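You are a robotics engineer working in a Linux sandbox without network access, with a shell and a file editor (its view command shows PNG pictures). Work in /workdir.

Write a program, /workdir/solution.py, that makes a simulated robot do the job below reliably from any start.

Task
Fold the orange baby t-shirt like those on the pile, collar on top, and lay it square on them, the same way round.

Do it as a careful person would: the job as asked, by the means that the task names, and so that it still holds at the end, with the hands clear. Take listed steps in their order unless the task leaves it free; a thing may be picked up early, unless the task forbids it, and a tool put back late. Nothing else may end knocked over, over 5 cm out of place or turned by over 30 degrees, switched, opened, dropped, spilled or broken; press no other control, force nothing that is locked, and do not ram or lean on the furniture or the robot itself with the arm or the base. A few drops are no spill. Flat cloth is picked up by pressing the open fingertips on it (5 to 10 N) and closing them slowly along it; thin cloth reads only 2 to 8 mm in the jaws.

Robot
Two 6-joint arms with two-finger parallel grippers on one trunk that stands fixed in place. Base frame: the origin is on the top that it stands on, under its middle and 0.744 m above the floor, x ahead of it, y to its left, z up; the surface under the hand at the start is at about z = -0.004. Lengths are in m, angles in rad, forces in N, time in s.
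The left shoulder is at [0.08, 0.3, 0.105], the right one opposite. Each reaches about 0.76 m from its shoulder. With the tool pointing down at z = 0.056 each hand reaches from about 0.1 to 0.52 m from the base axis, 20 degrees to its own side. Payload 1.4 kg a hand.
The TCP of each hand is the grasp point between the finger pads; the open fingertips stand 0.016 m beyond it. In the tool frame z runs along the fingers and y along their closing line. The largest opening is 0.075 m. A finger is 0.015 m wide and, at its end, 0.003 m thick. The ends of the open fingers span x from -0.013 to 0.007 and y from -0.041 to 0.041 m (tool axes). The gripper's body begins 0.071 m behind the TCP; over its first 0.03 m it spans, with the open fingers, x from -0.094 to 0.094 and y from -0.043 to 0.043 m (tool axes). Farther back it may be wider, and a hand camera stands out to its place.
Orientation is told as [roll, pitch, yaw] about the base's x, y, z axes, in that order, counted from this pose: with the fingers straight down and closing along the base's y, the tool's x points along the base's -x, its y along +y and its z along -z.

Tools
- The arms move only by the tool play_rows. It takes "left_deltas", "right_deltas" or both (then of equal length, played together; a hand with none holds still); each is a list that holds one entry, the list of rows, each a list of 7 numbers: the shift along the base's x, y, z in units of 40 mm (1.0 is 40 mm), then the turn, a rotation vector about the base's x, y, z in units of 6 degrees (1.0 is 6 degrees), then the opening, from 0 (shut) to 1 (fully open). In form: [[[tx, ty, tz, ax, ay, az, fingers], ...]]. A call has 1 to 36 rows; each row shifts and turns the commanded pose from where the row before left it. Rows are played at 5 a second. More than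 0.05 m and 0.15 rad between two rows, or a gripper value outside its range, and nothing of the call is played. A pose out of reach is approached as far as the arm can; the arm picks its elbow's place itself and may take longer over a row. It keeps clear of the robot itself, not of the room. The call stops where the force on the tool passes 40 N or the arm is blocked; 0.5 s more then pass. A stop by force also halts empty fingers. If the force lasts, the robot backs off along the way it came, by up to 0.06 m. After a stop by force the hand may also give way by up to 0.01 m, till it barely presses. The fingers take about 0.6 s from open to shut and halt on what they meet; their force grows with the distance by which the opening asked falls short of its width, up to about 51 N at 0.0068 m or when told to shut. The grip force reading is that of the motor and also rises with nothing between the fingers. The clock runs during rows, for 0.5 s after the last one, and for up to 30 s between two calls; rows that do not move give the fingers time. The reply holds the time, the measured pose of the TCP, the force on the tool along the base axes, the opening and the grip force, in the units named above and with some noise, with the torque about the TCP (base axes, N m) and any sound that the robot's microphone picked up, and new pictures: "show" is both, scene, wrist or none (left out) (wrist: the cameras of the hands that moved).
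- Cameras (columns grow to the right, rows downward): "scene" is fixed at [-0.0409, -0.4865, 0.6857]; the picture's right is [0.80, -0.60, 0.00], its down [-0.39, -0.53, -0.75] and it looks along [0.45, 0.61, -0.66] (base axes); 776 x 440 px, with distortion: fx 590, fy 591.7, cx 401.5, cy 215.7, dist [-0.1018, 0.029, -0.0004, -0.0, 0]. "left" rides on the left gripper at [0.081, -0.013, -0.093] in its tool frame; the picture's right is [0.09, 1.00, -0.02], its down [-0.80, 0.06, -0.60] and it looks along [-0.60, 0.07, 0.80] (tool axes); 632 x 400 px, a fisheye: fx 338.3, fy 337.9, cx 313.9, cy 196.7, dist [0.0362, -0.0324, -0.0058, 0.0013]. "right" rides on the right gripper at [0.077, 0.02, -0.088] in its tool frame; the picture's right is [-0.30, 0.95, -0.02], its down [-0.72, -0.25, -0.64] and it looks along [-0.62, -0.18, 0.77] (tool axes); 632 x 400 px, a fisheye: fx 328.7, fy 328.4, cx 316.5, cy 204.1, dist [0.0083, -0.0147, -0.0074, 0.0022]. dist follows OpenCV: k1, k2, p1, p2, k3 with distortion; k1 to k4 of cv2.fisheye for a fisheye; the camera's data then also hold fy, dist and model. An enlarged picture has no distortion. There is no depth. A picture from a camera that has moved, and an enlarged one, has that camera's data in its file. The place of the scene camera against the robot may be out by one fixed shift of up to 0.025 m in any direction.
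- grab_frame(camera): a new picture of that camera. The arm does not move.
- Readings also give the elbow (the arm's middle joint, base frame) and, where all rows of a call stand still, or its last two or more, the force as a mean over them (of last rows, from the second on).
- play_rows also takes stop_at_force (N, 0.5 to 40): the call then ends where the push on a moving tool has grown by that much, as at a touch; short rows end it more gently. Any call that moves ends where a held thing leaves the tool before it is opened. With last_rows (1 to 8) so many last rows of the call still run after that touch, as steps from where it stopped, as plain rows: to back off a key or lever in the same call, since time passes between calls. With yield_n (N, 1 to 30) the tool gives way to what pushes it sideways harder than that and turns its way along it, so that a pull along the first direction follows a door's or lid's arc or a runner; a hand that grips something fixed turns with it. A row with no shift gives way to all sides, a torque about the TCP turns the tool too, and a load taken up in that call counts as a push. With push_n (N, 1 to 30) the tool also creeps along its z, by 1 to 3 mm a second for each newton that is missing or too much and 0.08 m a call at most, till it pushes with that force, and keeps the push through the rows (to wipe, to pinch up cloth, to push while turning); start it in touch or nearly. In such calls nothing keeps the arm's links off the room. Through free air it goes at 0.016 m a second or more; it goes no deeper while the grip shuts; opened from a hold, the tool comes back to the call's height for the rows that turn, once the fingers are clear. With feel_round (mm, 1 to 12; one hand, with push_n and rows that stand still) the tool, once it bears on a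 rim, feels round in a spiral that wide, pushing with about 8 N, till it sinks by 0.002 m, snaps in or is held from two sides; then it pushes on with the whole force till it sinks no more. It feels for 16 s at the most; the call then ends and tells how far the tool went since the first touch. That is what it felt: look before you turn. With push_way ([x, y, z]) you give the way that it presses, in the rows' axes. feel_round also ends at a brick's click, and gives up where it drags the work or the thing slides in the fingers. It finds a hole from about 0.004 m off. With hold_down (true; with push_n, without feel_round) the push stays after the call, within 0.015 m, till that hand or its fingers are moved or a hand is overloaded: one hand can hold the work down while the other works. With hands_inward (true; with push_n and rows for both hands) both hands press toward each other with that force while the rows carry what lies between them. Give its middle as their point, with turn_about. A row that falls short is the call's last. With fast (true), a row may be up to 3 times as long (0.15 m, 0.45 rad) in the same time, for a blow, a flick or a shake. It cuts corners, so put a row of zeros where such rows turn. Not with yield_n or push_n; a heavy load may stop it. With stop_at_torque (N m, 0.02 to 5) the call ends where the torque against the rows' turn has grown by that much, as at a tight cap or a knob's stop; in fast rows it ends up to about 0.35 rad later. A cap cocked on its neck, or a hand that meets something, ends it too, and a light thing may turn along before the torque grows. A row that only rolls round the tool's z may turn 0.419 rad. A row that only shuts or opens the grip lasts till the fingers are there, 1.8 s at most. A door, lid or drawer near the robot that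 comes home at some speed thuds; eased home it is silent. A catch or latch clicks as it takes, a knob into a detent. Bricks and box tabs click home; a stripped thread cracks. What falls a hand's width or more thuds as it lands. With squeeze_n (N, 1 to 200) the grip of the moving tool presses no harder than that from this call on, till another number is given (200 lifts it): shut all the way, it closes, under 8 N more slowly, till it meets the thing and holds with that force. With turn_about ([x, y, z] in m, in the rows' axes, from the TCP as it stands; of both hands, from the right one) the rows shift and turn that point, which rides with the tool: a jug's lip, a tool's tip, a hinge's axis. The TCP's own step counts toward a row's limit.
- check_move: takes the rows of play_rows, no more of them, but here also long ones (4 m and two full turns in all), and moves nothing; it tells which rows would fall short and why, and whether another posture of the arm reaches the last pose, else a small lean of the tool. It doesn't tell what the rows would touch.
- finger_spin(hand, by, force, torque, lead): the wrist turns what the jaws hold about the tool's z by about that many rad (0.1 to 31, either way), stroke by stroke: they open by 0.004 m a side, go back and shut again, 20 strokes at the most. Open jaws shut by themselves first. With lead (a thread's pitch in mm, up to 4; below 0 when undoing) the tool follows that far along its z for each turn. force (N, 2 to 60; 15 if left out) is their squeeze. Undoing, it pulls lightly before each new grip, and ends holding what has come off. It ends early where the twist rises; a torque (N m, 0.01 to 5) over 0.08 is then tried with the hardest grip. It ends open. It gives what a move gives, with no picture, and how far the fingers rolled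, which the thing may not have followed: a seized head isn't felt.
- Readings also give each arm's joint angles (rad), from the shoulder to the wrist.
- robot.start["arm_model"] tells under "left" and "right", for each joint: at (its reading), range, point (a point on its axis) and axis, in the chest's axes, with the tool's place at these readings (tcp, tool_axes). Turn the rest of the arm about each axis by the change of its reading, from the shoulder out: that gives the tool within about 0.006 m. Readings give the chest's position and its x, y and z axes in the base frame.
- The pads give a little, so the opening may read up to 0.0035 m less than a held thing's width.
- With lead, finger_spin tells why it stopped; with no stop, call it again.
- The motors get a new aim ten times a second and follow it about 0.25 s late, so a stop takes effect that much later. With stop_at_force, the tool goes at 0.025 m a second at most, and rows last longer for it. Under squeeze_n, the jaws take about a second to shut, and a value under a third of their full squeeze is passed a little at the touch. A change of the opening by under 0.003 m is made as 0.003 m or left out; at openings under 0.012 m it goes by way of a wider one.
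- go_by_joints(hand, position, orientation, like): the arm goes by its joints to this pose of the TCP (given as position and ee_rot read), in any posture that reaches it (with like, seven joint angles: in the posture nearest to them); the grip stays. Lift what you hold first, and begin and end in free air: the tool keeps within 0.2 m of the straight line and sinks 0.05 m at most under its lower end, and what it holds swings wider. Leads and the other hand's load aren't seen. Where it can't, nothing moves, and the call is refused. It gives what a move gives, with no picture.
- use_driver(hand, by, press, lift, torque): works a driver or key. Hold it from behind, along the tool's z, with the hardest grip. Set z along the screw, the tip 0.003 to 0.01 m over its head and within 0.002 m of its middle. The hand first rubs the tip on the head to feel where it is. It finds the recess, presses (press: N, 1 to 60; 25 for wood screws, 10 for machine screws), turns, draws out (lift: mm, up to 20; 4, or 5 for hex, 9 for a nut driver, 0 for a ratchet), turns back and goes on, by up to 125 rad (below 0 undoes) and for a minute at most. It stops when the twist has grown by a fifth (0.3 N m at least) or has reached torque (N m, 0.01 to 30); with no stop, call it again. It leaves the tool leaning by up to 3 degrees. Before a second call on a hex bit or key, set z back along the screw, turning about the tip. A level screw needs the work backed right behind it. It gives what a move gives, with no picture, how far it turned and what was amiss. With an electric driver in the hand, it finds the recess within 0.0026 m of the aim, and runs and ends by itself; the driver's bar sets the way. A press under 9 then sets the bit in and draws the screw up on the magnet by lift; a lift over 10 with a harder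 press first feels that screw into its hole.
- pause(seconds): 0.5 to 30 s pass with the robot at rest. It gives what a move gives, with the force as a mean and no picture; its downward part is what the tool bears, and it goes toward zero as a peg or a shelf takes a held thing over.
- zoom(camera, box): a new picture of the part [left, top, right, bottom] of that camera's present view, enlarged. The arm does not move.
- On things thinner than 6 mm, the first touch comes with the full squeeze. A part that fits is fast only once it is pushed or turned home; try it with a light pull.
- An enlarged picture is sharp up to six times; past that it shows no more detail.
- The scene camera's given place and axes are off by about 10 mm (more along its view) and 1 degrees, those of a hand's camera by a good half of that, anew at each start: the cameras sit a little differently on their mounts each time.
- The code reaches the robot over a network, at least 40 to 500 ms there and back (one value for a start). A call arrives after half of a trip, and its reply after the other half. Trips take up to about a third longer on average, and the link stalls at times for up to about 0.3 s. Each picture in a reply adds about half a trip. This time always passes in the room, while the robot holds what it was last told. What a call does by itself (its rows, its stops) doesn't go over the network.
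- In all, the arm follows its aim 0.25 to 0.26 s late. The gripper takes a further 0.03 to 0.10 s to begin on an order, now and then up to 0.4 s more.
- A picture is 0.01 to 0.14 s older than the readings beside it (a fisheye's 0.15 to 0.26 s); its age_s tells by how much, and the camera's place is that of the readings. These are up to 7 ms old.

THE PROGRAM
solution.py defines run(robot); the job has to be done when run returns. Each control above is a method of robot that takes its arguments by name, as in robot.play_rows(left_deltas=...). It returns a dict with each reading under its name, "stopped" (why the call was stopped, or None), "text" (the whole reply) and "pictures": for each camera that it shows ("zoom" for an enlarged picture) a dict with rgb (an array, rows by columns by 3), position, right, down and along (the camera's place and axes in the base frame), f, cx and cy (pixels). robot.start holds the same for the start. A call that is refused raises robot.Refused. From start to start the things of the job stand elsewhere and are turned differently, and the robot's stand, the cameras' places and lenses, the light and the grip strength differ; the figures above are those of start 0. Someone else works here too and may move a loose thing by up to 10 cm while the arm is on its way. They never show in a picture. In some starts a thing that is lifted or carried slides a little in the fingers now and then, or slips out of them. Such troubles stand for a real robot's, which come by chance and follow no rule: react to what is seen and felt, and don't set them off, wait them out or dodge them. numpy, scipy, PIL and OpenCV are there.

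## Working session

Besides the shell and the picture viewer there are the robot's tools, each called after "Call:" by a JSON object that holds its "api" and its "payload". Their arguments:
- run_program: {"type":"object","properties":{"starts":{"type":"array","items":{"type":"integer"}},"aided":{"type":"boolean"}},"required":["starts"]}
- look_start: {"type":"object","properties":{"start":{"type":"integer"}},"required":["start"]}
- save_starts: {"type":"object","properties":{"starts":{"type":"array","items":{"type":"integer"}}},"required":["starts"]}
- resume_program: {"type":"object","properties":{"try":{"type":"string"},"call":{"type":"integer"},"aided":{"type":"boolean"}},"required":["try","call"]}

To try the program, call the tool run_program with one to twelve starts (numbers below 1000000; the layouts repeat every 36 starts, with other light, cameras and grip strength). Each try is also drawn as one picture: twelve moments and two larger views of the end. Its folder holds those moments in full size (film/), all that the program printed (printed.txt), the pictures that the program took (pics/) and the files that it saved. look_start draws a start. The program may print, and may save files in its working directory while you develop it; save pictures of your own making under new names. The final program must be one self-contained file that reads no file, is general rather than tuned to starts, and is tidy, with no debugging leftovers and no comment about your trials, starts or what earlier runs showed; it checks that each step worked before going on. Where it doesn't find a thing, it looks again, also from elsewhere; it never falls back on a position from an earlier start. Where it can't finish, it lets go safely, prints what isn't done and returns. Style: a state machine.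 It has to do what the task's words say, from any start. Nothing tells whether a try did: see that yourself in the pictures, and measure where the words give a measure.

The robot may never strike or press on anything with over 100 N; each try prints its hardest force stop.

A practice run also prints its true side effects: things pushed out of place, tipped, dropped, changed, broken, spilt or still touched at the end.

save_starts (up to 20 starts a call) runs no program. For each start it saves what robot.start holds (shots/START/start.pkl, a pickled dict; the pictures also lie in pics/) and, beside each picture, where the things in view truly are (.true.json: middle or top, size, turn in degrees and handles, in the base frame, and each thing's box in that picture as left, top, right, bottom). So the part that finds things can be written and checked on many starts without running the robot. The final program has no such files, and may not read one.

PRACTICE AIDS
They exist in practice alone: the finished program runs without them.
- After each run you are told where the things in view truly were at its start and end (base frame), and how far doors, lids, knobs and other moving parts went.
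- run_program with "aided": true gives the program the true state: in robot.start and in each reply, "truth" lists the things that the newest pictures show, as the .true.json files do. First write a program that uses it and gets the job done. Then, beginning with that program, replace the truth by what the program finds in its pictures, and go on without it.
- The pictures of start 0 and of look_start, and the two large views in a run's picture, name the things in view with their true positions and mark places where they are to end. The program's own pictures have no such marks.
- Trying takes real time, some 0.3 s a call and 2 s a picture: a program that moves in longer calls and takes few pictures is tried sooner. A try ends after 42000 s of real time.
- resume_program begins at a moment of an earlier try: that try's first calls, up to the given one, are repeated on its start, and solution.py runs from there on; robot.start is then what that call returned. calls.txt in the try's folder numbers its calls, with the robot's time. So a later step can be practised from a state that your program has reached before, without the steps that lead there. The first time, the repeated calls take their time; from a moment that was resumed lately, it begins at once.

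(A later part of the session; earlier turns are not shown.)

```bash
cd /workdir && ls dev && wc -l dev/core.py dev/vis.py dev/job.py && cat dev/mk.sh dev/final.sh dev/par.py
```

```text
S.npy
X.pkl
brief.sh
cal0.py
cal1.py
cal2.py
cam.py
col.pkl
core.py
dbg.py
e1.py
e10.py
e11.py
e12.py
e13.py
e14.py
e15.py
e2.py
e3.py
e4.py
e5.py
e6.py
e7.py
e8.py
e9.py
ends.py
feas.py
feas2.py
feas3.py
feas4.py
feas5.py
final.sh
fitcol.py
fitcol2.py
fits.py
fits2.py
fits3.py
job.py
keys.py
kin.py
layouts.py
lg.sh
lib.py
lib2.py
lib3.py
m.png
m1.png
m2.png
mk.sh
mock.py
mont.py
off.py
par.py
pnp.pkl
pnp.py
pr.sh
probe.py
probe2.py
seg.py
sheet.py
sheet0.png
sheet1.png
sheet2.png
show.sh
sph.py
stiff.py
t1.py
t2.py
t3.py
t4.py
t5.py
t6.py
tv.py
vis.py
x.py
  446 dev/core.py
  254 dev/vis.py
  337 dev/job.py
 1037 total
cd /workdir; cat dev/dbg.py dev/core.py dev/vis.py dev/job.py dev/par.py $* > solution.py; python3 -m py_compile solution.py
cd /workdir; cat dev/core.py dev/vis.py dev/job.py | grep -v '#DEV' > solution.py; python3 -m py_compile solution.py
_V={}
for _v,_ks in _V.items():
    if start_no() in _ks: exec(_v); log(_v)
main=run
def run(robot): dev_run(main,robot)
```

```bash
cd /workdir && cat dev/core.py
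```

```text
"""Folds the orange baby t-shirt and lays it on the pile.

Both hands pinch the flat shirt along its right fold line, lift it and lay it down again so that both sides and
sleeves end up underneath. The left hand then pinches that strip across its middle with the long edges of its
fingers. Lifted there, the strip hangs folded in half, and is laid on the pile with the collar on top.
"""
import copy
import functools
import re
from collections import Counter, namedtuple

import cv2
import numpy as np
from scipy.optimize import least_squares
from scipy.spatial.transform import Rotation
from scipy.stats import theilslopes

HANDS = ("left", "right")
SIDE = {"left": 1, "right": -1}
UP = np.array([0.0, 0.0, 1.0])
DOWN = np.diag([-1.0, 1.0, -1.0])                # tool axes with the fingers straight down


class Trouble(Exception):
    """A step did not work."""


# ---------------------------------------------------------------- geometry

def turn(vector):
    return cv2.Rodrigues(np.asarray(vector, float))[0]


def turn_vector(matrix):
    return Rotation.from_matrix(matrix).as_rotvec()


def unit(degrees):
    return np.array([np.cos(np.radians(degrees)), np.sin(np.radians(degrees)), 0.0])


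def heading(vector):
    return np.degrees(np.arctan2(vector[1], vector[0]))


def tool(yaw, tilt=0.0):
    """Tool axes: turned by yaw, then tilted so that the fingers point toward that heading (degrees)."""
    return turn(np.radians(tilt) * unit(yaw - 90)) @ turn(np.radians(yaw) * UP) @ DOWN


def camera_pose(data):
    axes = Rotation.from_matrix(np.array([data["right"], data["down"], data["along"]]).T).as_matrix()
    return np.array(data["position"], float), axes


class Frame:
    """A level frame on a garment: s runs from the collar down the front, t across it to the left."""

    def __init__(self, origin, yaw):
        self.origin, self.yaw = np.array(origin, float), yaw
        self.u, self.v = unit(yaw), unit(yaw + 90)

    def __call__(self, s, t, z=0.0):
        return self.origin + s * self.u + t * self.v + z * UP

    def local(self, points):
        return (np.asarray(points) - self.origin) @ np.array([self.u, self.v, UP]).T

    def toward(self, other, share):
        return Frame(self.origin + share * (other.origin - self.origin), self.yaw + share * (other.yaw - self.yaw))


# ---------------------------------------------------------------- the arms

JOINTS = [0, 1, 3, 4, 5, 6]                      # the readings that belong to real joints
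TIP = np.array([-0.003, 0.0, 0.016])             # fingertips, in the tool frame
CORNERS = np.array([[0.1, 0.0, -0.075], [0.1, 0.0, -0.11], [-0.094, 0.043, -0.071], [-0.094, -0.043, -0.071]])
STIFFNESS = np.array([80.0, 80.0, 70.0, 10.0, 10.0, 10.0])            # N m / rad
FLEX = np.array([0.0, 0.00075, 0.0024, 0.0037, 0.018, 0.0])           # rad / N m, unseen by the motors
# Likely errors of an arm: six joint zeros, its camera's turn and shift, its foot's turn and shift.
ARM_ERRORS = np.r_[0.004, 0.005, 0.009, 0.05, 0.03, 0.025, np.repeat([0.01, 0.0045, 0.009, 0.006], 3)]
# An arm as balls (link; x, y, z from its foot and radius in mm): upper arm upright, forearm level, fingers down.
BALLS = np.array([
    [0, 20, 0, 40, 65], [0, 20, 0, 100, 60], [1, 20, 0, 160, 45], [1, 20, 0, 210, 40], [1, 20, 0, 260, 42],
    [1, 20, 0, 310, 47], [1, 15, 0, 370, 60], [2, 50, 0, 410, 65], [2, 125, 0, 410, 40], [2, 175, 0, 400, 35],
    [2, 225, 0, 380, 40], [2, 268, 0, 370, 50], [3, 310, 0, 345, 25], [3, 347, 0, 298, 42], [4, 265, 0, 295, 33],
    [5, 268, 0, 245, 32], [5, 245, 30, 205, 25], [5, 245, -30, 205, 25], [5, 305, 30, 205, 25],
    [5, 305, -30, 205, 25], [5, 255, 0, 170, 28], [5, 232, 0, 135, 14], [5, 200, 0, 252, 12], [5, 150, 0, 228, 28]])
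POST = np.array([[20, 70], [70, 42]] + [[z, 18] for z in range(110, 520, 30)]) / 1000    # the trunk: z and radius
LINK = BALLS[:, 0]
WRIST = slice(12, 16)
RADII = np.r_[BALLS[:, 4] / 1000, BALLS[:, 4] / 1000, POST[:, 1]]
_OWNER, _LINK = np.repeat([0, 1, 2], [len(BALLS), len(BALLS), len(POST)]), np.r_[LINK, LINK, [0] * len(POST)]
PAIRS = np.where((_OWNER[:, None] < _OWNER) | (_OWNER[:, None] == _OWNER) & (_LINK[:, None] < 2) & (_LINK > 2))
CLEARANCE = np.where((_OWNER[PAIRS[0]] != _OWNER[PAIRS[1]]) & ((_OWNER[PAIRS[1]] == 1) | (_LINK[PAIRS[0]] < 3)), 0.05, 0.015)


class Arm:
    """Kinematics of one arm. Poses are those of the fingertips; q are true joint angles, not the motors'."""

    def __init__(self, model, chest, picture):
        self.zero = np.array(model["at"])[JOINTS]
        self.points = np.array(model["point"])[JOINTS] + chest
        self.axes = np.array(model["axis"])[JOINTS]
        self.axes /= np.linalg.norm(self.axes, axis=1)[:, None]
        self.rest = Rotation.from_matrix(np.array(model["tool_axes"]).T).as_matrix()
        self.tip = np.array(model["tcp"]) + chest + self.rest @ TIP
        self.foot = self.points[0] * [1, 1, 0]
        self.balls = self.foot + BALLS[:, 1:4] / 1000
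        p, a = self.points, self.axes
        wrist = p[4] + a[4] * np.linalg.solve(np.array([a[4], -a[5], np.cross(a[4], a[5])]).T, p[5] - p[4])[0]
        self.wrist = self.rest.T @ (wrist - self.tip)
        self.links = [np.hypot(*(p[1] - p[0])[:2])] + [
            np.linalg.norm(np.cross(d, a[1])) for d in (p[2] - p[1], p[3] - p[2], wrist - p[3])]
        self.signs = np.sign([a[0, 2], 1, 1, 1, a[4, 0], a[5, 2]])
        place, axes = camera_pose(picture)
        self.lens, self.lens_axes = self.rest.T @ (place - self.tip), self.rest.T @ axes
        self.sight = self.lens_axes @ [0.0, -0.22, 0.975]    # the middle of the view above the fingers
        self.balls[-1, 1] += self.lens[1]
        self.ranges = np.array(model["range"])[JOINTS].T + [[0.06], [-0.06]]
        self.offsets = np.zeros(6)
        self.set_errors(np.zeros(18))
        self.offsets = self.zero - self.exact(self.tip, self.rest)
        self.ranges[0, 2] = self.offsets[2] + 0.25           # the elbow stays a little bent
        self.set_errors(np.zeros(18))
        square = self.offsets + np.radians([0, 0, 90, -90, 0, 0])
        (self.tip, self.rest, self.points, self.axes, _), self.zero = self.chain(square), square

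    def set_errors(self, errors):
        self.errors = errors
        self.low, self.high = self.ranges + errors[:6]
        self.foot_turn = turn(errors[12:15])
        self.foot_shift = self.foot + errors[15:18] - self.foot_turn @ self.foot

    def chain(self, q, as_read=False):
        """Fingertips, tool axes, each joint's point and axis, and the middles of the balls."""
        rot, shift = (np.eye(3), np.zeros(3)) if as_read else (self.foot_turn, self.foot_shift)
        points, axes, balls = [], [], []
        for link, (point, axis, angle) in enumerate(zip(self.points, self.axes, q - self.zero)):
            points.append(rot @ point + shift)
            axes.append(rot @ axis)
            rot = rot @ turn(axis * angle)
            shift = points[-1] - rot @ point
            balls.append(self.balls[LINK == link] @ rot.T + shift)
        return rot @ self.tip + shift, rot @ self.rest, np.array(points), np.array(axes), np.vstack(balls)

    def pose(self, q):
        return Pose(*self.chain(q)[:2])

    def slack(self, q):
        """How far the joints stand from their motors: zero errors, and flex under the arm's weight."""
        tip, _, points, axes, _ = self.chain(q)
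        ends = np.vstack([points, tip])
        torques = np.zeros(6)
        for link, weight in enumerate([15.0, 10.0, 4.5, 4.0, 6.0], 1):
            torques[:link + 1] -= weight * np.cross(axes, ends[link:link + 2].mean(0) - points)[:link + 1, 2]
        return self.errors[:6] + FLEX * torques

    def true_angles(self, motors):
        return motors + self.slack(motors)

    def command(self, q):
        """The pose to tell the robot, so that its joints come to stand at q."""
        return self.chain(q - self.slack(q), as_read=True)[:2]

    def camera(self, motors):
        tip, rot, _ = self.pose(self.true_angles(motors))
        return tip + rot @ (self.lens + self.errors[9:12]), rot @ turn(self.errors[6:9]) @ self.lens_axes

    def exact(self, tip, rot):
        """Joint angles for a pose, whatever their ranges."""
        l0, l1, l2, l3 = self.links
        tip, rot = self.foot_turn.T @ (tip - self.foot_shift), self.foot_turn.T @ rot
        w = tip + rot @ self.wrist - self.foot - self.points[1] * UP
        swing = np.arctan2(w[1], w[0])
        m = turn(-swing * UP) @ rot
        pitch = np.arctan2(-m[0, 2], -m[2, 2])
        x, z = np.hypot(w[0], w[1]) - l0 + l3 * np.sin(pitch), w[2] + l3 * np.cos(pitch)
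        r = np.hypot(x, z)
        upper = np.arctan2(x, z) - np.arccos(np.clip((r * r + l1 * l1 - l2 * l2) / (2 * r * l1), -1, 1))
        elbow = np.arccos(np.clip((r * r - l1 * l1 - l2 * l2) / (2 * l1 * l2), -1, 1))
        angles = [swing, upper, elbow, pitch - upper - elbow,
                  np.arcsin(np.clip(m[1, 2], -1, 1)), np.arctan2(-m[1, 0], m[1, 1])]
        return np.array(angles) * self.signs + self.offsets

    def misfit(self, q, goal, floor, pile):
        """Weighted errors of q against a goal pose, each followed by its slopes."""
        tip, rot, points, axes, balls = self.chain(q)

        def term(weight, point, error):
            return weight * np.c_[error, np.cross(axes, point - points).T]

        offset, direction, weights = goal.care
        point, wrist = tip + rot @ offset, tip + rot @ self.wrist
        outward = np.cross(axes[1], UP)
        limits = [outward @ term(30, wrist, wrist - self.foot - 0.07 * outward)]
        limits += [UP @ term(100, corner, corner - min(floor, goal.tip[2]) - 0.006)
                   for corner in tip + (CORNERS - TIP) @ rot.T]
        for ball, radius in zip(balls[WRIST], RADII[WRIST]) if pile else ():
            gap = ball - pile(*np.clip(pile.local(ball), [0, -0.085, -1], [0.18, 0.085, 0]))
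            way = gap / (np.linalg.norm(gap) + 1e-9)
            limits.append(way @ term(60, ball, gap - (radius + 0.022) * way))
        return np.vstack([term(150, point, point - goal.tip - goal.rot @ offset),
                          0.3 * np.c_[turn_vector(rot @ goal.rot.T), axes.T],
                          np.diag(weights) @ np.c_[(rot - goal.rot) @ direction, np.cross(axes, rot @ direction).T],
                          [limit * (limit[0] < 0) for limit in limits]])

    def body(self, q):
        """The balls' middles as the robot reckons them, and their slopes."""
        _, _, points, axes, balls = self.chain(q - self.errors[:6], as_read=True)
        return balls, np.cross(axes, balls[:, None] - points) * (np.arange(6) <= LINK[:, None])[..., None]

    def pressing(self, q, force, offset):
        """Joint aims that make the soft joints, standing at q, press down with this force at an offset from the tips."""
        tip, _, points, axes, _ = self.chain(q)
        aim = q - force * np.cross(axes, tip + offset - points)[:, 2] / STIFFNESS
        return np.clip(aim, self.low - 0.02, self.high + 0.02)


# What counts where a pose can't be met: a point from the fingertips, a tool direction, and that one's weights.
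ANY_WAY = (np.zeros(3), UP, [0, 0, 0])
LEVEL_JAWS = (np.zeros(3), np.array([0.0, 1.0, 0.0]), [2, 2, 5])
Pose = namedtuple("Pose", "tip rot care", defaults=[ANY_WAY])


class Rig:
    """Moves the hands. A goal maps hands to poses; a posture maps hands to joint angles."""

    def __init__(self, robot):
        self.robot, self.reading = robot, robot.start
        chest = np.array(robot.start["chest position"])
        self.arms = {h: Arm(robot.start["arm_model"][h], chest, robot.start["pictures"][h]) for h in HANDS}
        self.posture, self.command = {}, {}
        self.start_from_readings(HANDS)
        self.opening = {h: 1.0 for h in HANDS}
        self.table, self.pile = -0.004, None

    def start_from_readings(self, hands):
        for h in hands:
            rot = Rotation.from_euler("xyz", self.reading[h + "_ee_rot"]).as_matrix() @ DOWN
            self.command[h] = np.array(self.reading[h + "_position"]) + rot @ TIP, rot
            self.posture[h] = self.arms[h].true_angles(self.motors(h))

    def set_errors(self, hand, errors):
        self.posture[hand] = self.posture[hand] + errors[:6] - self.arms[hand].errors[:6]
        self.arms[hand].set_errors(errors)

    def motors(self, hand):
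        return np.array(self.reading[hand + "_joint angles"])[JOINTS]

    def aim(self, hand):
        return self.arms[hand].pose(self.posture[hand])

    def tip(self, hand):
        return self.arms[hand].pose(self.arms[hand].true_angles(self.motors(hand))).tip

    def width(self, hand):
        return self.reading[hand + "_grip_width"]

    def holds(self, hand):
        return self.opening[hand] == 0 and 0.001 < self.width(hand) < 0.02

    def crowding(self, posture):
        """By how much the closest pairs of balls fall short of their clearance, each followed by its slopes."""
        (left, left_slopes), (right, right_slopes) = (self.arms[h].body(posture[h]) for h in HANDS)
        middles = np.vstack([left, right, POST[:, :1] * UP])
        slopes = np.zeros((len(middles), 12, 3))
        slopes[:len(left), :6], slopes[len(left):2 * len(left), 6:] = left_slopes, right_slopes
        a, b = PAIRS
        lengths = np.linalg.norm(middles[a] - middles[b], axis=1)
        gaps = lengths - RADII[a] - RADII[b] - CLEARANCE
        return np.array([np.r_[gaps[i], (slopes[a[i]] - slopes[b[i]]) @ (middles[a[i]] - middles[b[i]]) / lengths[i]]
                         * (gaps[i] < 0) for i in np.argsort(gaps)[:6]])

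    def solve(self, goal, near, afresh=False):
        """The posture that puts the fingertips at the goal, the tools as near to its axes as the room allows."""
        moving = np.repeat([h in goal for h in HANDS], 6)
        hands = [h for h in HANDS if h in goal]
        low, high, first, exact = (np.concatenate(part) for part in zip(*[
            (self.arms[h].low, self.arms[h].high, near[h], self.arms[h].exact(goal[h].tip, goal[h].rot)) for h in hands]))

        def posture(x):
            return dict(near, **dict(zip(hands, np.reshape(x, (-1, 6)))))

        @functools.lru_cache(1)
        def terms(*x):
            qs = posture(x)
            rows = [40 * self.crowding(qs)[:, np.r_[True, moving]]]
            for i, h in enumerate(hands):
                own = self.arms[h].misfit(qs[h], goal[h], self.table, self.pile)
                rows.append(np.c_[own[:, 0], own[:, 1:] @ np.eye(6, len(x), 6 * i)])
            return np.vstack(rows + [0.03 * np.c_[x - first, np.eye(len(x))]])

        def descend(start):
            fit = least_squares(lambda x: terms(*start + x)[:, 0], 0 * start, lambda x: terms(*start + x)[:, 1:],
                                (low - start, high - start), x_scale=0.03, ftol=1e-4, max_nfev=150)
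            return fit.cost, start + fit.x

        if np.all((exact > low) & (exact < high)) and abs(terms(*exact)[:-len(exact), 0]).max() < 0.1:
            return posture(exact)
        fits = [descend(np.clip(start, low + 0.01, high - 0.01)) for start in ([first, exact] if afresh else [first])]
        return posture(min(fits, key=lambda fit: fit[0])[1])

    def postures(self, goals, afresh=False):
        """The present posture, and one for each of the goals in turn."""
        postures = [dict(self.posture)]
        for goal in goals:
            postures.append(self.solve(goal, postures[-1], afresh and len(postures) == 1))
        return postures

    def plan(self, goals, step=0.04, afresh=False):
        """Postures, row by row, that take the fingertips along straight lines."""
        knots, path = self.postures(goals, afresh), []
        for goal, before, after in zip(goals, knots, knots[1:]):
            ends = {h: (self.arms[h].pose(before[h]), self.arms[h].pose(after[h])) for h in goal}
            count = max(self.rows_between(a, b, step, 0.13) for a, b in ends.values())
            for f in np.arange(1, count) / count:
                between = {h: before[h] + f * (after[h] - before[h]) for h in HANDS}
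                path.append(self.solve({h: Pose(a.tip + f * (b.tip - a.tip), self.arms[h].pose(between[h]).rot, goal[h].care)
                                        for h, (a, b) in ends.items()}, path[-1] if path else before))
            path.append(after)
        return path

    @staticmethod
    def rows_between(a, b, step, angle):
        far = max(np.linalg.norm(b[0] - a[0]) / step, np.linalg.norm(turn_vector(b[1] @ a[1].T)) / angle)
        return max(1, int(np.ceil(far)))

    def commands(self, posture):
        return {h: self.arms[h].command(posture[h]) for h in HANDS}

    def rows(self, path, openings):
        """The arguments that make the robot go through the postures."""
        poses = [self.command] + [self.commands(posture) for posture in path]
        return {h + "_deltas": [[np.r_[(b[h][0] - a[h][0] - (b[h][1] - a[h][1]) @ TIP) / 0.04,
                                       turn_vector(b[h][1] @ a[h][1].T) / np.radians(6), opening[h]].tolist()
                                 for a, b, opening in zip(poses, poses[1:], openings)]] for h in HANDS}

    def free(self, path):
        """Whether the robot can go through the postures without meeting itself."""
        picks = [path[i] for i in np.unique(np.linspace(0, len(path) - 1, 36).round().astype(int))]
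        text = self.robot.check_move(**self.rows(picks, [self.opening] * len(picks)))["text"]
        if "fall short" in text: log('   chk', text[:170].replace('\n', ' '))  #DEV
        return "fall short" not in text

    def play(self, path, openings=None, **options):
        """Goes through the postures, with one change of the openings for each; passes over rows that fall short."""
        todo, short_rows = [], 0
        for posture, opening in zip(path, openings or [{}] * len(path)):
            self.opening = dict(self.opening, **opening)
            todo.append((dict(self.posture, **posture), self.opening))
        while todo:
            part, last, poses = [], self.posture, self.command
            while todo and len(part) < 36:
                posture, opening = todo[0]
                if max(self.rows_between(poses[h], pose, 0.046, 0.142) for h, pose in self.commands(posture).items()) > 1:
                    todo.insert(0, ({h: (last[h] + posture[h]) / 2 for h in HANDS}, opening))
                else:
                    part.append(todo.pop(0))
                    last, poses = posture, self.commands(posture)
            self.reading = self.robot.play_rows(**self.rows(*zip(*part)), **options)
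            short = {key.split()[0]: int(re.search(r"\d+", text).group())
                     for key, text in self.reading.items() if "out of reach" in key}
            done = min(short.values(), default=len(part))
            self.posture, self.command = dict(part[done - 1][0]), self.commands(part[done - 1][0])
            self.start_from_readings(HANDS if self.reading["stopped"] else short)
            logcall(self, HANDS)  #DEV
            todo, short_rows = part[done:] + todo, short_rows + bool(short)
            if self.reading["stopped"] or short_rows > 8:
                raise Trouble("a move was cut short")

    def move(self, goals, step=0.04, settle=0, opening=None, **options):
        path = self.plan(goals, step)
        path += path[-1:] * settle
        self.play(path, None if opening is None else [{h: opening for h in goals[-1]}] * len(path), **options)

    def travel(self, goal, opening=None):
        """Goes through free air, in any posture, if the way is clear."""
        path = self.plan([goal], afresh=True)
        if not self.free(path):
            return False
        self.play(path + 2 * path[-1:], [opening or {}] * (len(path) + 2))
        return True

    def shift(self, hands, offsets, care=ANY_WAY, **options):
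        """Moves the hands through offsets from their present aims."""
        self.move([{h: Pose(self.aim(h).tip + offset, self.aim(h).rot, care) for h in hands}
                   for offset in offsets], **options)

    def pinch(self, hand, pose, force, offset=0.0, other_goal=()):
        """From just over the pose: presses the open fingers on the cloth, shuts them slowly and eases off."""
        arm, spot = self.arms[hand], pose.tip

        def over(point, height):
            return self.solve({hand: pose._replace(tip=point + height * UP)}, self.posture)[hand]

        self.move([dict(other_goal, **{hand: pose._replace(tip=spot + 0.02 * UP)})], settle=1)
        aim = spot + 0.7 * (spot - self.tip(hand)) * [1, 1, 0]
        self.play([{hand: over(aim, height)} for height in np.linspace(0.016, -0.008, 7)]
                  + [{hand: arm.pressing(over(aim, -0.004), share * force, offset)} for share in (0.25, 0.4, 0.6, 0.6)])
        aim[2] = self.tip(hand)[2]
        touch = over(aim, 0)
        closing = self.opening[hand] * np.r_[1, np.linspace(1, 0, 6), 0]
        self.play([{hand: arm.pressing(touch, force + 0.2 * (i % 2), offset)} for i in range(len(closing))],
                  [{hand: value} for value in closing])
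        log('shut', hand[0], round(self.width(hand) * 1e3, 1), ints((self.tip(hand) - spot) * 1e3), ints(np.degrees(turn_vector(pose.rot.T @ arm.pose(arm.true_angles(self.motors(hand)))[1]))), 'F', round(self.reading[hand + '_ft_force'][2]))  #DEV
        errors = arm.errors.copy()
        errors[[11, 17]] -= np.clip(self.tip(hand)[2] - self.table, -0.012, 0.012)      # the tips are on the table
        self.play([{hand: arm.pressing(touch, force / 2, offset)}, {hand: over(aim, 0.008)}])
        if self.holds(hand):
            self.set_errors(hand, errors)
        return self.width(hand)

    def let_go(self, hands, away=0.0, opening=0.2):
        """Opens and draws the fingers off the cloth along away, then up."""
        self.shift(hands, [0.0005 * i * UP for i in (1, 2, 3)], opening=opening)
        self.shift(hands, [away + 0.008 * UP, 1.3 * away + 0.06 * UP], step=0.02)

    def picture(self, hand):
        self.reading = dict(self.reading, **self.robot.grab_frame(camera=hand))
        keep(self, hand, Picture(self.reading["pictures"][hand], self.arms[hand].camera(self.motors(hand))))  #DEV
        return Picture(self.reading["pictures"][hand], self.arms[hand].camera(self.motors(hand)))

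    def look(self, hand, pose):
        """The picture from that pose; None if the hand can't go there."""
        return self.picture(hand) if self.travel({hand: pose}, None if self.holds(hand) else {hand: 1.0}) else None

    def facing(self, hand, target, yaw, distance):
        """An easy pose in which the camera sees the target, facing along yaw."""
        arm = self.arms[hand]
        rot = tool(yaw - heading(DOWN @ arm.lens_axes[:, 2]))
        for _ in range(4):
            tip = target - rot @ (arm.lens + distance * arm.sight)
            tip[2] = max(tip[2], self.table + 0.12)
            rot = arm.pose(self.solve({hand: Pose(tip, rot)}, self.posture)[hand]).rot
        return Pose(tip, rot)

    def above(self, hand, target, bearing, aside, height):
        """A pose in which the camera looks down on the target; it faces away from the arm's foot at bearing 0."""
        arm = self.arms[hand]
        yaw = heading(target - arm.foot) + bearing
        view = aside * unit(yaw) + 0.03 * unit(yaw - bearing) - height * UP
        rot = tool(yaw - heading(DOWN @ arm.lens_axes[:, 2]))
        axis = np.cross(rot @ arm.sight, view)
        rot = turn(axis / np.linalg.norm(axis) * np.arctan2(np.linalg.norm(axis), rot @ arm.sight @ view)) @ rot
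        return Pose(target - view - rot @ arm.lens, rot, (arm.lens, arm.sight, [3, 3, 3]))
```

```bash
cd /workdir && cat dev/vis.py
```

```text
# ---------------------------------------------------------------- seeing

_HALF = np.array([[0.344, 0.132], [0.134, 0.134], [0.1555, 0.175], [0.079, 0.220],
                  [0.038, 0.150], [-0.004, 0.055], [-0.014, 0.046], [-0.004, 0.0295]])
OUTLINE = np.vstack([_HALF, [[0.0, 0.0]], _HALF[::-1] * [1, -1]])     # the flat shirt, as (s, t)
STAR_AT = 0.1153                                                       # s of the print on its front
_ANGLES = np.pi + np.arange(10) * np.pi / 5
STAR = np.tile([0.0406, 0.0181], 5)[:, None] * np.c_[np.cos(_ANGLES), np.sin(_ANGLES)]
FOLDED_OUTLINE = np.array([[0.018, -0.074], [0.06, -0.079], [0.155, -0.071], [0.173, -0.057], [0.173, 0.057],
                           [0.155, 0.071], [0.06, 0.079], [0.018, 0.074], [0.007, 0.042], [0.013, 0.0], [0.007, -0.042]])
FOLDED_BOX = np.array([[0.0, -0.0815], [0.178, 0.0815]])
FOLDED_STAR_AT = 0.127
STRIP_LENGTH = 0.336


def polygon_distance(points, polygon):
    """Distance of points from an anticlockwise polygon (below 0 inside), and its outward normal there."""
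    sides = np.roll(polygon, -1, 0) - polygon
    gaps = points[:, None, :2] - polygon
    gaps = gaps - np.clip((gaps * sides).sum(2) / (sides * sides).sum(1), 0, 1)[..., None] * sides
    nearest = (gaps * gaps).sum(2).argmin(1)
    gaps = gaps[np.arange(len(points)), nearest]
    normals = (sides[:, ::-1] * [1, -1] / np.hypot(*sides.T)[:, None])[nearest]
    return np.copysign(np.hypot(*gaps.T), (gaps * normals).sum(1)), normals


def align(points, outline, frame):
    """Shifts and turns a frame till its outline meets the points; also tells the share of them that it meets."""
    for scale in np.geomspace(0.015, 0.003, 14):
        local = frame.local(points)
        gap, normal = polygon_distance(local, outline)
        slope = np.c_[normal, local[:, 0] * normal[:, 1] - local[:, 1] * normal[:, 0]]
        weighted = slope.T / (1 + (gap / scale) ** 2)
        step = np.linalg.solve(weighted @ slope + np.diag([1, 1, 0.02]), weighted @ gap)
        frame = Frame(frame(*step[:2]), frame.yaw + np.degrees(step[2]))
    return frame, np.sum(abs(gap) < 0.008) / max(len(gap), 40)


class Picture:
    """A hand camera's picture, with its colours sorted and the camera's place and axes."""

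    def __init__(self, data, pose=None):
        self.place, self.axes = pose or camera_pose(data)
        self.matrix = np.array([[data["f"], 0, data["cx"]], [0, data.get("fy", data["f"]), data["cy"]], [0, 0, 1.0]])
        self.fisheye = data.get("model") == "fisheye"
        self.dist = np.array(data.get("dist", np.zeros(5)), float)
        self.rgb = data["rgb"]  #DEV
        image = cv2.GaussianBlur(data["rgb"].astype(np.float32), (0, 0), 0.8) + 3
        light = image.mean(2)
        white = np.median(image[light > np.percentile(light, 93)], axis=0)
        for _ in range(2):
            tint = np.log(image / white)
            neutral = (np.ptp(tint, axis=2) < 0.2) & (tint.mean(2) > -0.5)
            white = np.median(image[neutral], axis=0) if neutral.any() else white
        red, green, blue = np.moveaxis(np.log(image / white), 2, 0)
        self.light = (image / white).mean(2)
        self.warmth = red - blue
        orange = (self.warmth > 0.5) & (red - green > 0.22) & (green - blue > 0.08) & (self.light > 0.12)
        self.orange = cv2.morphologyEx(orange.astype(np.uint8), cv2.MORPH_OPEN, np.ones((3, 3)))
        self.blue = ((self.warmth < -0.22) & (blue > green) & (self.light > 0.25)).astype(np.uint8)
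        self.pale = ((abs(self.warmth) < 0.25) & (self.light > 0.55)).astype(np.uint8)

    def rays(self, pixels):
        """Unit rays in the camera's axes."""
        undistort = cv2.fisheye.undistortPoints if self.fisheye else cv2.undistortPoints
        flat = undistort(np.vstack([pixels, [0.0, 0.0]])[:, None], self.matrix, self.dist)[:-1, 0]
        rays = np.c_[flat, np.ones(len(flat))]
        return rays / np.linalg.norm(rays, axis=1)[:, None]

    def ground(self, pixels, height):
        """Where pixels lie on a level plane."""
        rays = self.rays(pixels) @ self.axes.T
        return self.place + rays * ((height - self.place[2]) / np.minimum(rays[:, 2], -0.05))[:, None]

    def pixels(self, points):
        local = ((np.asarray(points, float) - self.place) @ self.axes).reshape(-1, 1, 3)
        local[..., 2] = np.maximum(local[..., 2], 0.25 * np.hypot(local[..., 0], local[..., 1]) + 1e-6)
        project = cv2.fisheye.projectPoints if self.fisheye else cv2.projectPoints
        return project(local, np.zeros(3), np.zeros(3), self.matrix, self.dist)[0].reshape(*np.shape(points)[:-1], 2)

    def sample(self, mask, points):
        """The values of a mask at a grid of points; 0 outside the picture."""
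        return cv2.remap(mask, self.pixels(points).astype(np.float32), None, cv2.INTER_NEAREST)

    def middle(self, mask, height):
        """The middle of the mask's largest patch within the hands' reach, or None."""
        x, y = np.mgrid[0.04:0.7:0.005, -0.45:0.75:0.005]
        points = np.dstack([x, y, np.full_like(x, height)])
        count, labels, stats, _ = cv2.connectedComponentsWithStats(self.sample(mask, points))
        if count < 2 or stats[1:, 4].max() < 60:
            return None
        return points[labels == 1 + stats[1:, 4].argmax()].mean(0)

    def starred(self, mask, height):
        """The patch of a mask that bears the star: its rim's and the star's pixels, and the star's frame."""
        contours, tree = cv2.findContours(mask, cv2.RETR_CCOMP, cv2.CHAIN_APPROX_NONE)
        best = (0.006, None)
        for contour, links in zip(contours, tree[0] if contours else []):
            if links[3] < 0 or len(contour) < 40:
                continue
            points = self.ground(contour[:, 0], height)
            m = cv2.moments((points[:, :2] * 1000).astype(np.float32))
            size = np.sqrt(m["m00"] / cv2.contourArea((STAR * 1000).astype(np.float32)))
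            if not 0.6 < size < 1.5:
                continue
            middle = np.array([m["m10"], m["m01"], 0]) / m["m00"] / 1000 + height * UP
            spokes = (points - middle)[:, :2] @ [1, 1j]
            star = Frame(middle, np.degrees(np.angle(-np.sum(spokes ** 5 / abs(spokes) ** 3))) / 5)
            misfit = np.std(polygon_distance(star.local(points) / size, STAR)[0])
            if misfit < best[0]:
                best = (misfit, (contours[links[3]][:, 0], contour[:, 0], star))
        return best[1]

    def clear(self, pixels):
        """Those of the pixels that lie neither at the picture's rim nor at the dark fingers."""
        hidden = cv2.dilate((self.light < 0.3).astype(np.uint8), np.ones((7, 7)))
        hidden[:4] = hidden[-4:] = hidden[:, :4] = hidden[:, -4:] = 1
        return pixels[hidden[pixels[:, 1], pixels[:, 0]] == 0]

    def beside_table(self, pixels):
        """Those of the pixels that border on the bare table."""
        near = cv2.dilate(self.pale, np.ones((7, 7)))
        near[:4] = near[-4:] = near[:, :4] = near[:, -4:] = 0
        return pixels[near[pixels[:, 1], pixels[:, 0]] > 0]

    def outline(self, mask, height):
        """Points nearby at which the mask borders on the bare table."""
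        contours = cv2.findContours(mask, cv2.RETR_EXTERNAL, cv2.CHAIN_APPROX_NONE)[0]
        rims = [self.ground(self.beside_table(contour[:, 0])[::3], height) for contour in contours if len(contour) > 80]
        return np.vstack([np.zeros((0, 3))] + [rim[np.linalg.norm(rim - self.place, axis=1) < 0.5] for rim in rims])


def sight_flat_shirt(picture, height):
    """The camera's place and axes in the flat shirt's frame, with their weights, or None."""
    found = picture.starred(picture.orange, height)
    if found is None:
        return None
    rim, star_rim, star = found
    rim = picture.beside_table(rim)[::4]
    if len(rim) < 60:
        return None
    frames = [Frame(star.origin - STAR_AT * unit(yaw), yaw) for yaw in star.yaw + 72 * np.arange(-2, 3)]
    points = picture.ground(rim, height)
    frame = min(frames, key=lambda f: np.minimum(abs(polygon_distance(f.local(points), OUTLINE)[0]), 0.04).mean())
    place, axes = frame.local(picture.place), turn(-np.radians(frame.yaw) * UP) @ picture.axes
    rays = picture.rays(np.vstack([rim, star_rim[::3]]))
    for scale in np.geomspace(0.03, 0.002, 22):
        d = rays @ axes.T
        d[:, 2] = np.minimum(d[:, 2], -0.1)
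        arm = -d * (place[2] / d[:, 2:])
        gap, normal = (np.concatenate(part) for part in zip(
            polygon_distance((place + arm)[:len(rim)], OUTLINE),
            polygon_distance((place + arm)[len(rim):], STAR + [STAR_AT, 0])))
        normal = np.c_[normal, -(normal * d[:, :2]).sum(1) / d[:, 2]]
        slope = np.c_[np.cross(arm, normal), normal]
        weight = 1 / (1 + (gap / scale) ** 2) / (scale ** 2 + 1e-4 * (slope[:, :3] ** 2).sum(1))
        info = slope.T @ (slope * weight[:, None])
        step = np.linalg.solve(info + np.diag([200.0] * 3 + [5e3] * 3), -slope.T @ (weight * gap))
        place, axes = place + step[3:], turn(step[:3]) @ axes
    return dict(place=place, axes=axes, info=info, fit=np.mean(abs(gap[:len(rim)]) < 0.004))


def calibrate(arms, sights, table):
    """Fits the shirt's frame and the arms' errors to sights of the shirt. None if they disagree."""
    arms = copy.deepcopy(arms)
    spread = np.r_[ARM_ERRORS, ARM_ERRORS, 1.0, 1.0, 0.008, 3.0, 0.025]
    first = sights[0]
    place, axes = arms[first["hand"]].camera(first["motors"])
    yaw = heading((axes @ first["axes"].T)[:, 0])
    prior = np.r_[np.zeros(36), Frame(place, yaw)(*-first["place"])[:2], table, np.radians(yaw), 1.0]
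    x = prior.copy()
    for _ in range(5):
        for i, hand in enumerate(HANDS):
            arms[hand].set_errors(x[18 * i:18 * i + 18])
        origin, spin, size = x[36:39], turn(x[39] * UP), x[40]
        info, pull, misfit = np.diag(spread ** -2.0), (prior - x) / spread ** 2, []
        for sight in sights:
            arm, at = arms[sight["hand"]], 18 * HANDS.index(sight["hand"])
            place, axes = arm.camera(sight["motors"])
            _, rot, points, hinges, _ = arm.chain(arm.true_angles(sight["motors"]))
            seen = spin @ sight["place"]
            gap = np.r_[turn_vector(spin @ sight["axes"] @ axes.T), origin + size * seen - place]
            slope = np.zeros((6, len(x)))
            for column, about, through in ((at, hinges, points), (at + 6, rot.T, place),
                                           (at + 12, np.eye(3), arm.foot), (39, -UP[None], origin)):
                slope[:, column:column + len(about)] = np.c_[about, np.cross(about, place - through)].T
            slope[3:, at + 9:at + 12], slope[3:, at + 15:at + 18] = rot, np.eye(3)
            slope[3:, 36:39], slope[3:, 40] = -np.eye(3), -seen
            both, play = np.kron(np.eye(2), spin), 0.0025 * slope[:, at:at + 6]
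            weight = np.linalg.inv(0.25 * both @ np.linalg.inv(sight["info"] + np.eye(6)) @ both.T + play @ play.T)
            info, pull = info + slope.T @ weight @ slope, pull + slope.T @ weight @ gap
            misfit.append(gap @ weight @ gap)
        x = x + np.linalg.solve(info, pull)
    log('calib', np.round(misfit), 'size', round(size, 3), *[np.degrees(x[a:a + 6]).round(1) for a in (0, 18)])  #DEV
    if max(misfit) > 60:
        return None
    return Frame(origin - 0.002 * UP, heading(spin[:, 0])), {h: arms[h].errors for h in HANDS}


def locate_folded(pictures, colour, height):
    """The frame on top of a folded shirt, from pictures taken from different sides; None if they don't show one."""
    finds = [(p, p.starred(getattr(p, colour), height)) for p in pictures if p]
    finds = [(p, *found) for p, found in finds if found]
    if len(finds) < 2:
        return None
    rays = [(star.origin - p.place) / np.linalg.norm(star.origin - p.place) for p, _, _, star in finds]
    across = [np.eye(3) - np.outer(ray, ray) for ray in rays]
    prior = 0.1 * np.outer(UP, UP)
    star = np.linalg.solve(sum(across) + prior,
                           sum(m @ find[0].place for m, find in zip(across, finds)) + prior @ (height * UP))
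    miss = max(np.linalg.norm(m @ (star - find[0].place)) for m, find in zip(across, finds))
    points = np.vstack([p.ground(p.clear(rim)[::3], star[2] - 0.008) for p, rim, _, _ in finds])
    middle = np.r_[cv2.minAreaRect(points[:, :2].astype(np.float32))[0], 0]
    yaw = heading(star - middle)
    frame, fit = align(points, FOLDED_OUTLINE, Frame(star - FOLDED_STAR_AT * unit(yaw), yaw))
    log('pile fit', colour, len(finds), fit.round(2), 'dh', round((star[2] - height) * 1e3), 'miss', round(miss * 1e3, 1))  #DEV
    return frame if fit > 0.65 and miss < 0.008 else None


def measure_strip(picture, table, yaw):
    """The frame on the middle line of the shirt with its sides folded under; None if the picture shows no such strip."""
    points = picture.outline(picture.orange, table + 0.006)
    if len(points) < 60:
        return None
    centre, sides, angle = cv2.minAreaRect(points[:, :2].astype(np.float32))
    rough = Frame([*centre, table], yaw + (angle + 90 * (sides[0] > sides[1]) - yaw) % 180 - 90)
    local = rough.local(points)
    edges = [local[(abs(local[:, 0] - 0.02) < 0.12) & (side * local[:, 1] > 0.03)] for side in (1, -1)]
    if min(map(len, edges)) < 25:
        return None
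    left, right = (np.array(theilslopes(edge[:, 1], edge[:, 0])[:2]) for edge in edges)
    slope, offset = (left + right) / 2
    middle = Frame(rough(0, offset), rough.yaw + np.degrees(slope))
    s, t, _ = middle.local(points).T
    ends = [s[(abs(t) < 0.03) & (side * s > 0.11)] for side in (-1, 1)]
    if min(map(len, ends)) < 3:
        return None
    neck, hem = map(np.median, ends)
    log('strip', ints([(hem - neck) * 1e3, *np.polyval(left - right, [-.11, 0, .15]) * 1e3]), D.truth and true_local(Frame(middle(neck, 0), middle.yaw), 2))  #DEV
    if not (0.29 < hem - neck < 0.38 and 0.11 < left[1] - right[1] < 0.2):
        return None
    return Frame(middle((neck + hem - STRIP_LENGTH) / 2, 0), middle.yaw)


def overhang(picture, mask, frame, height):
    """How far a mask reaches out over a folded shirt at the collar, the right, the fold and the left, or None."""
    s, t = np.mgrid[-0.12:0.3:0.003, -0.2:0.2:0.003]
    seen = cv2.morphologyEx(picture.sample(mask, frame(s[..., None], t[..., None], height)), cv2.MORPH_OPEN, np.ones((3, 3)))
    if seen.sum() < 60:
        return None
    points = np.c_[s[seen > 0], t[seen > 0]]
    return np.r_[FOLDED_BOX[0] - points.min(0), points.max(0) - FOLDED_BOX[1]]
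```

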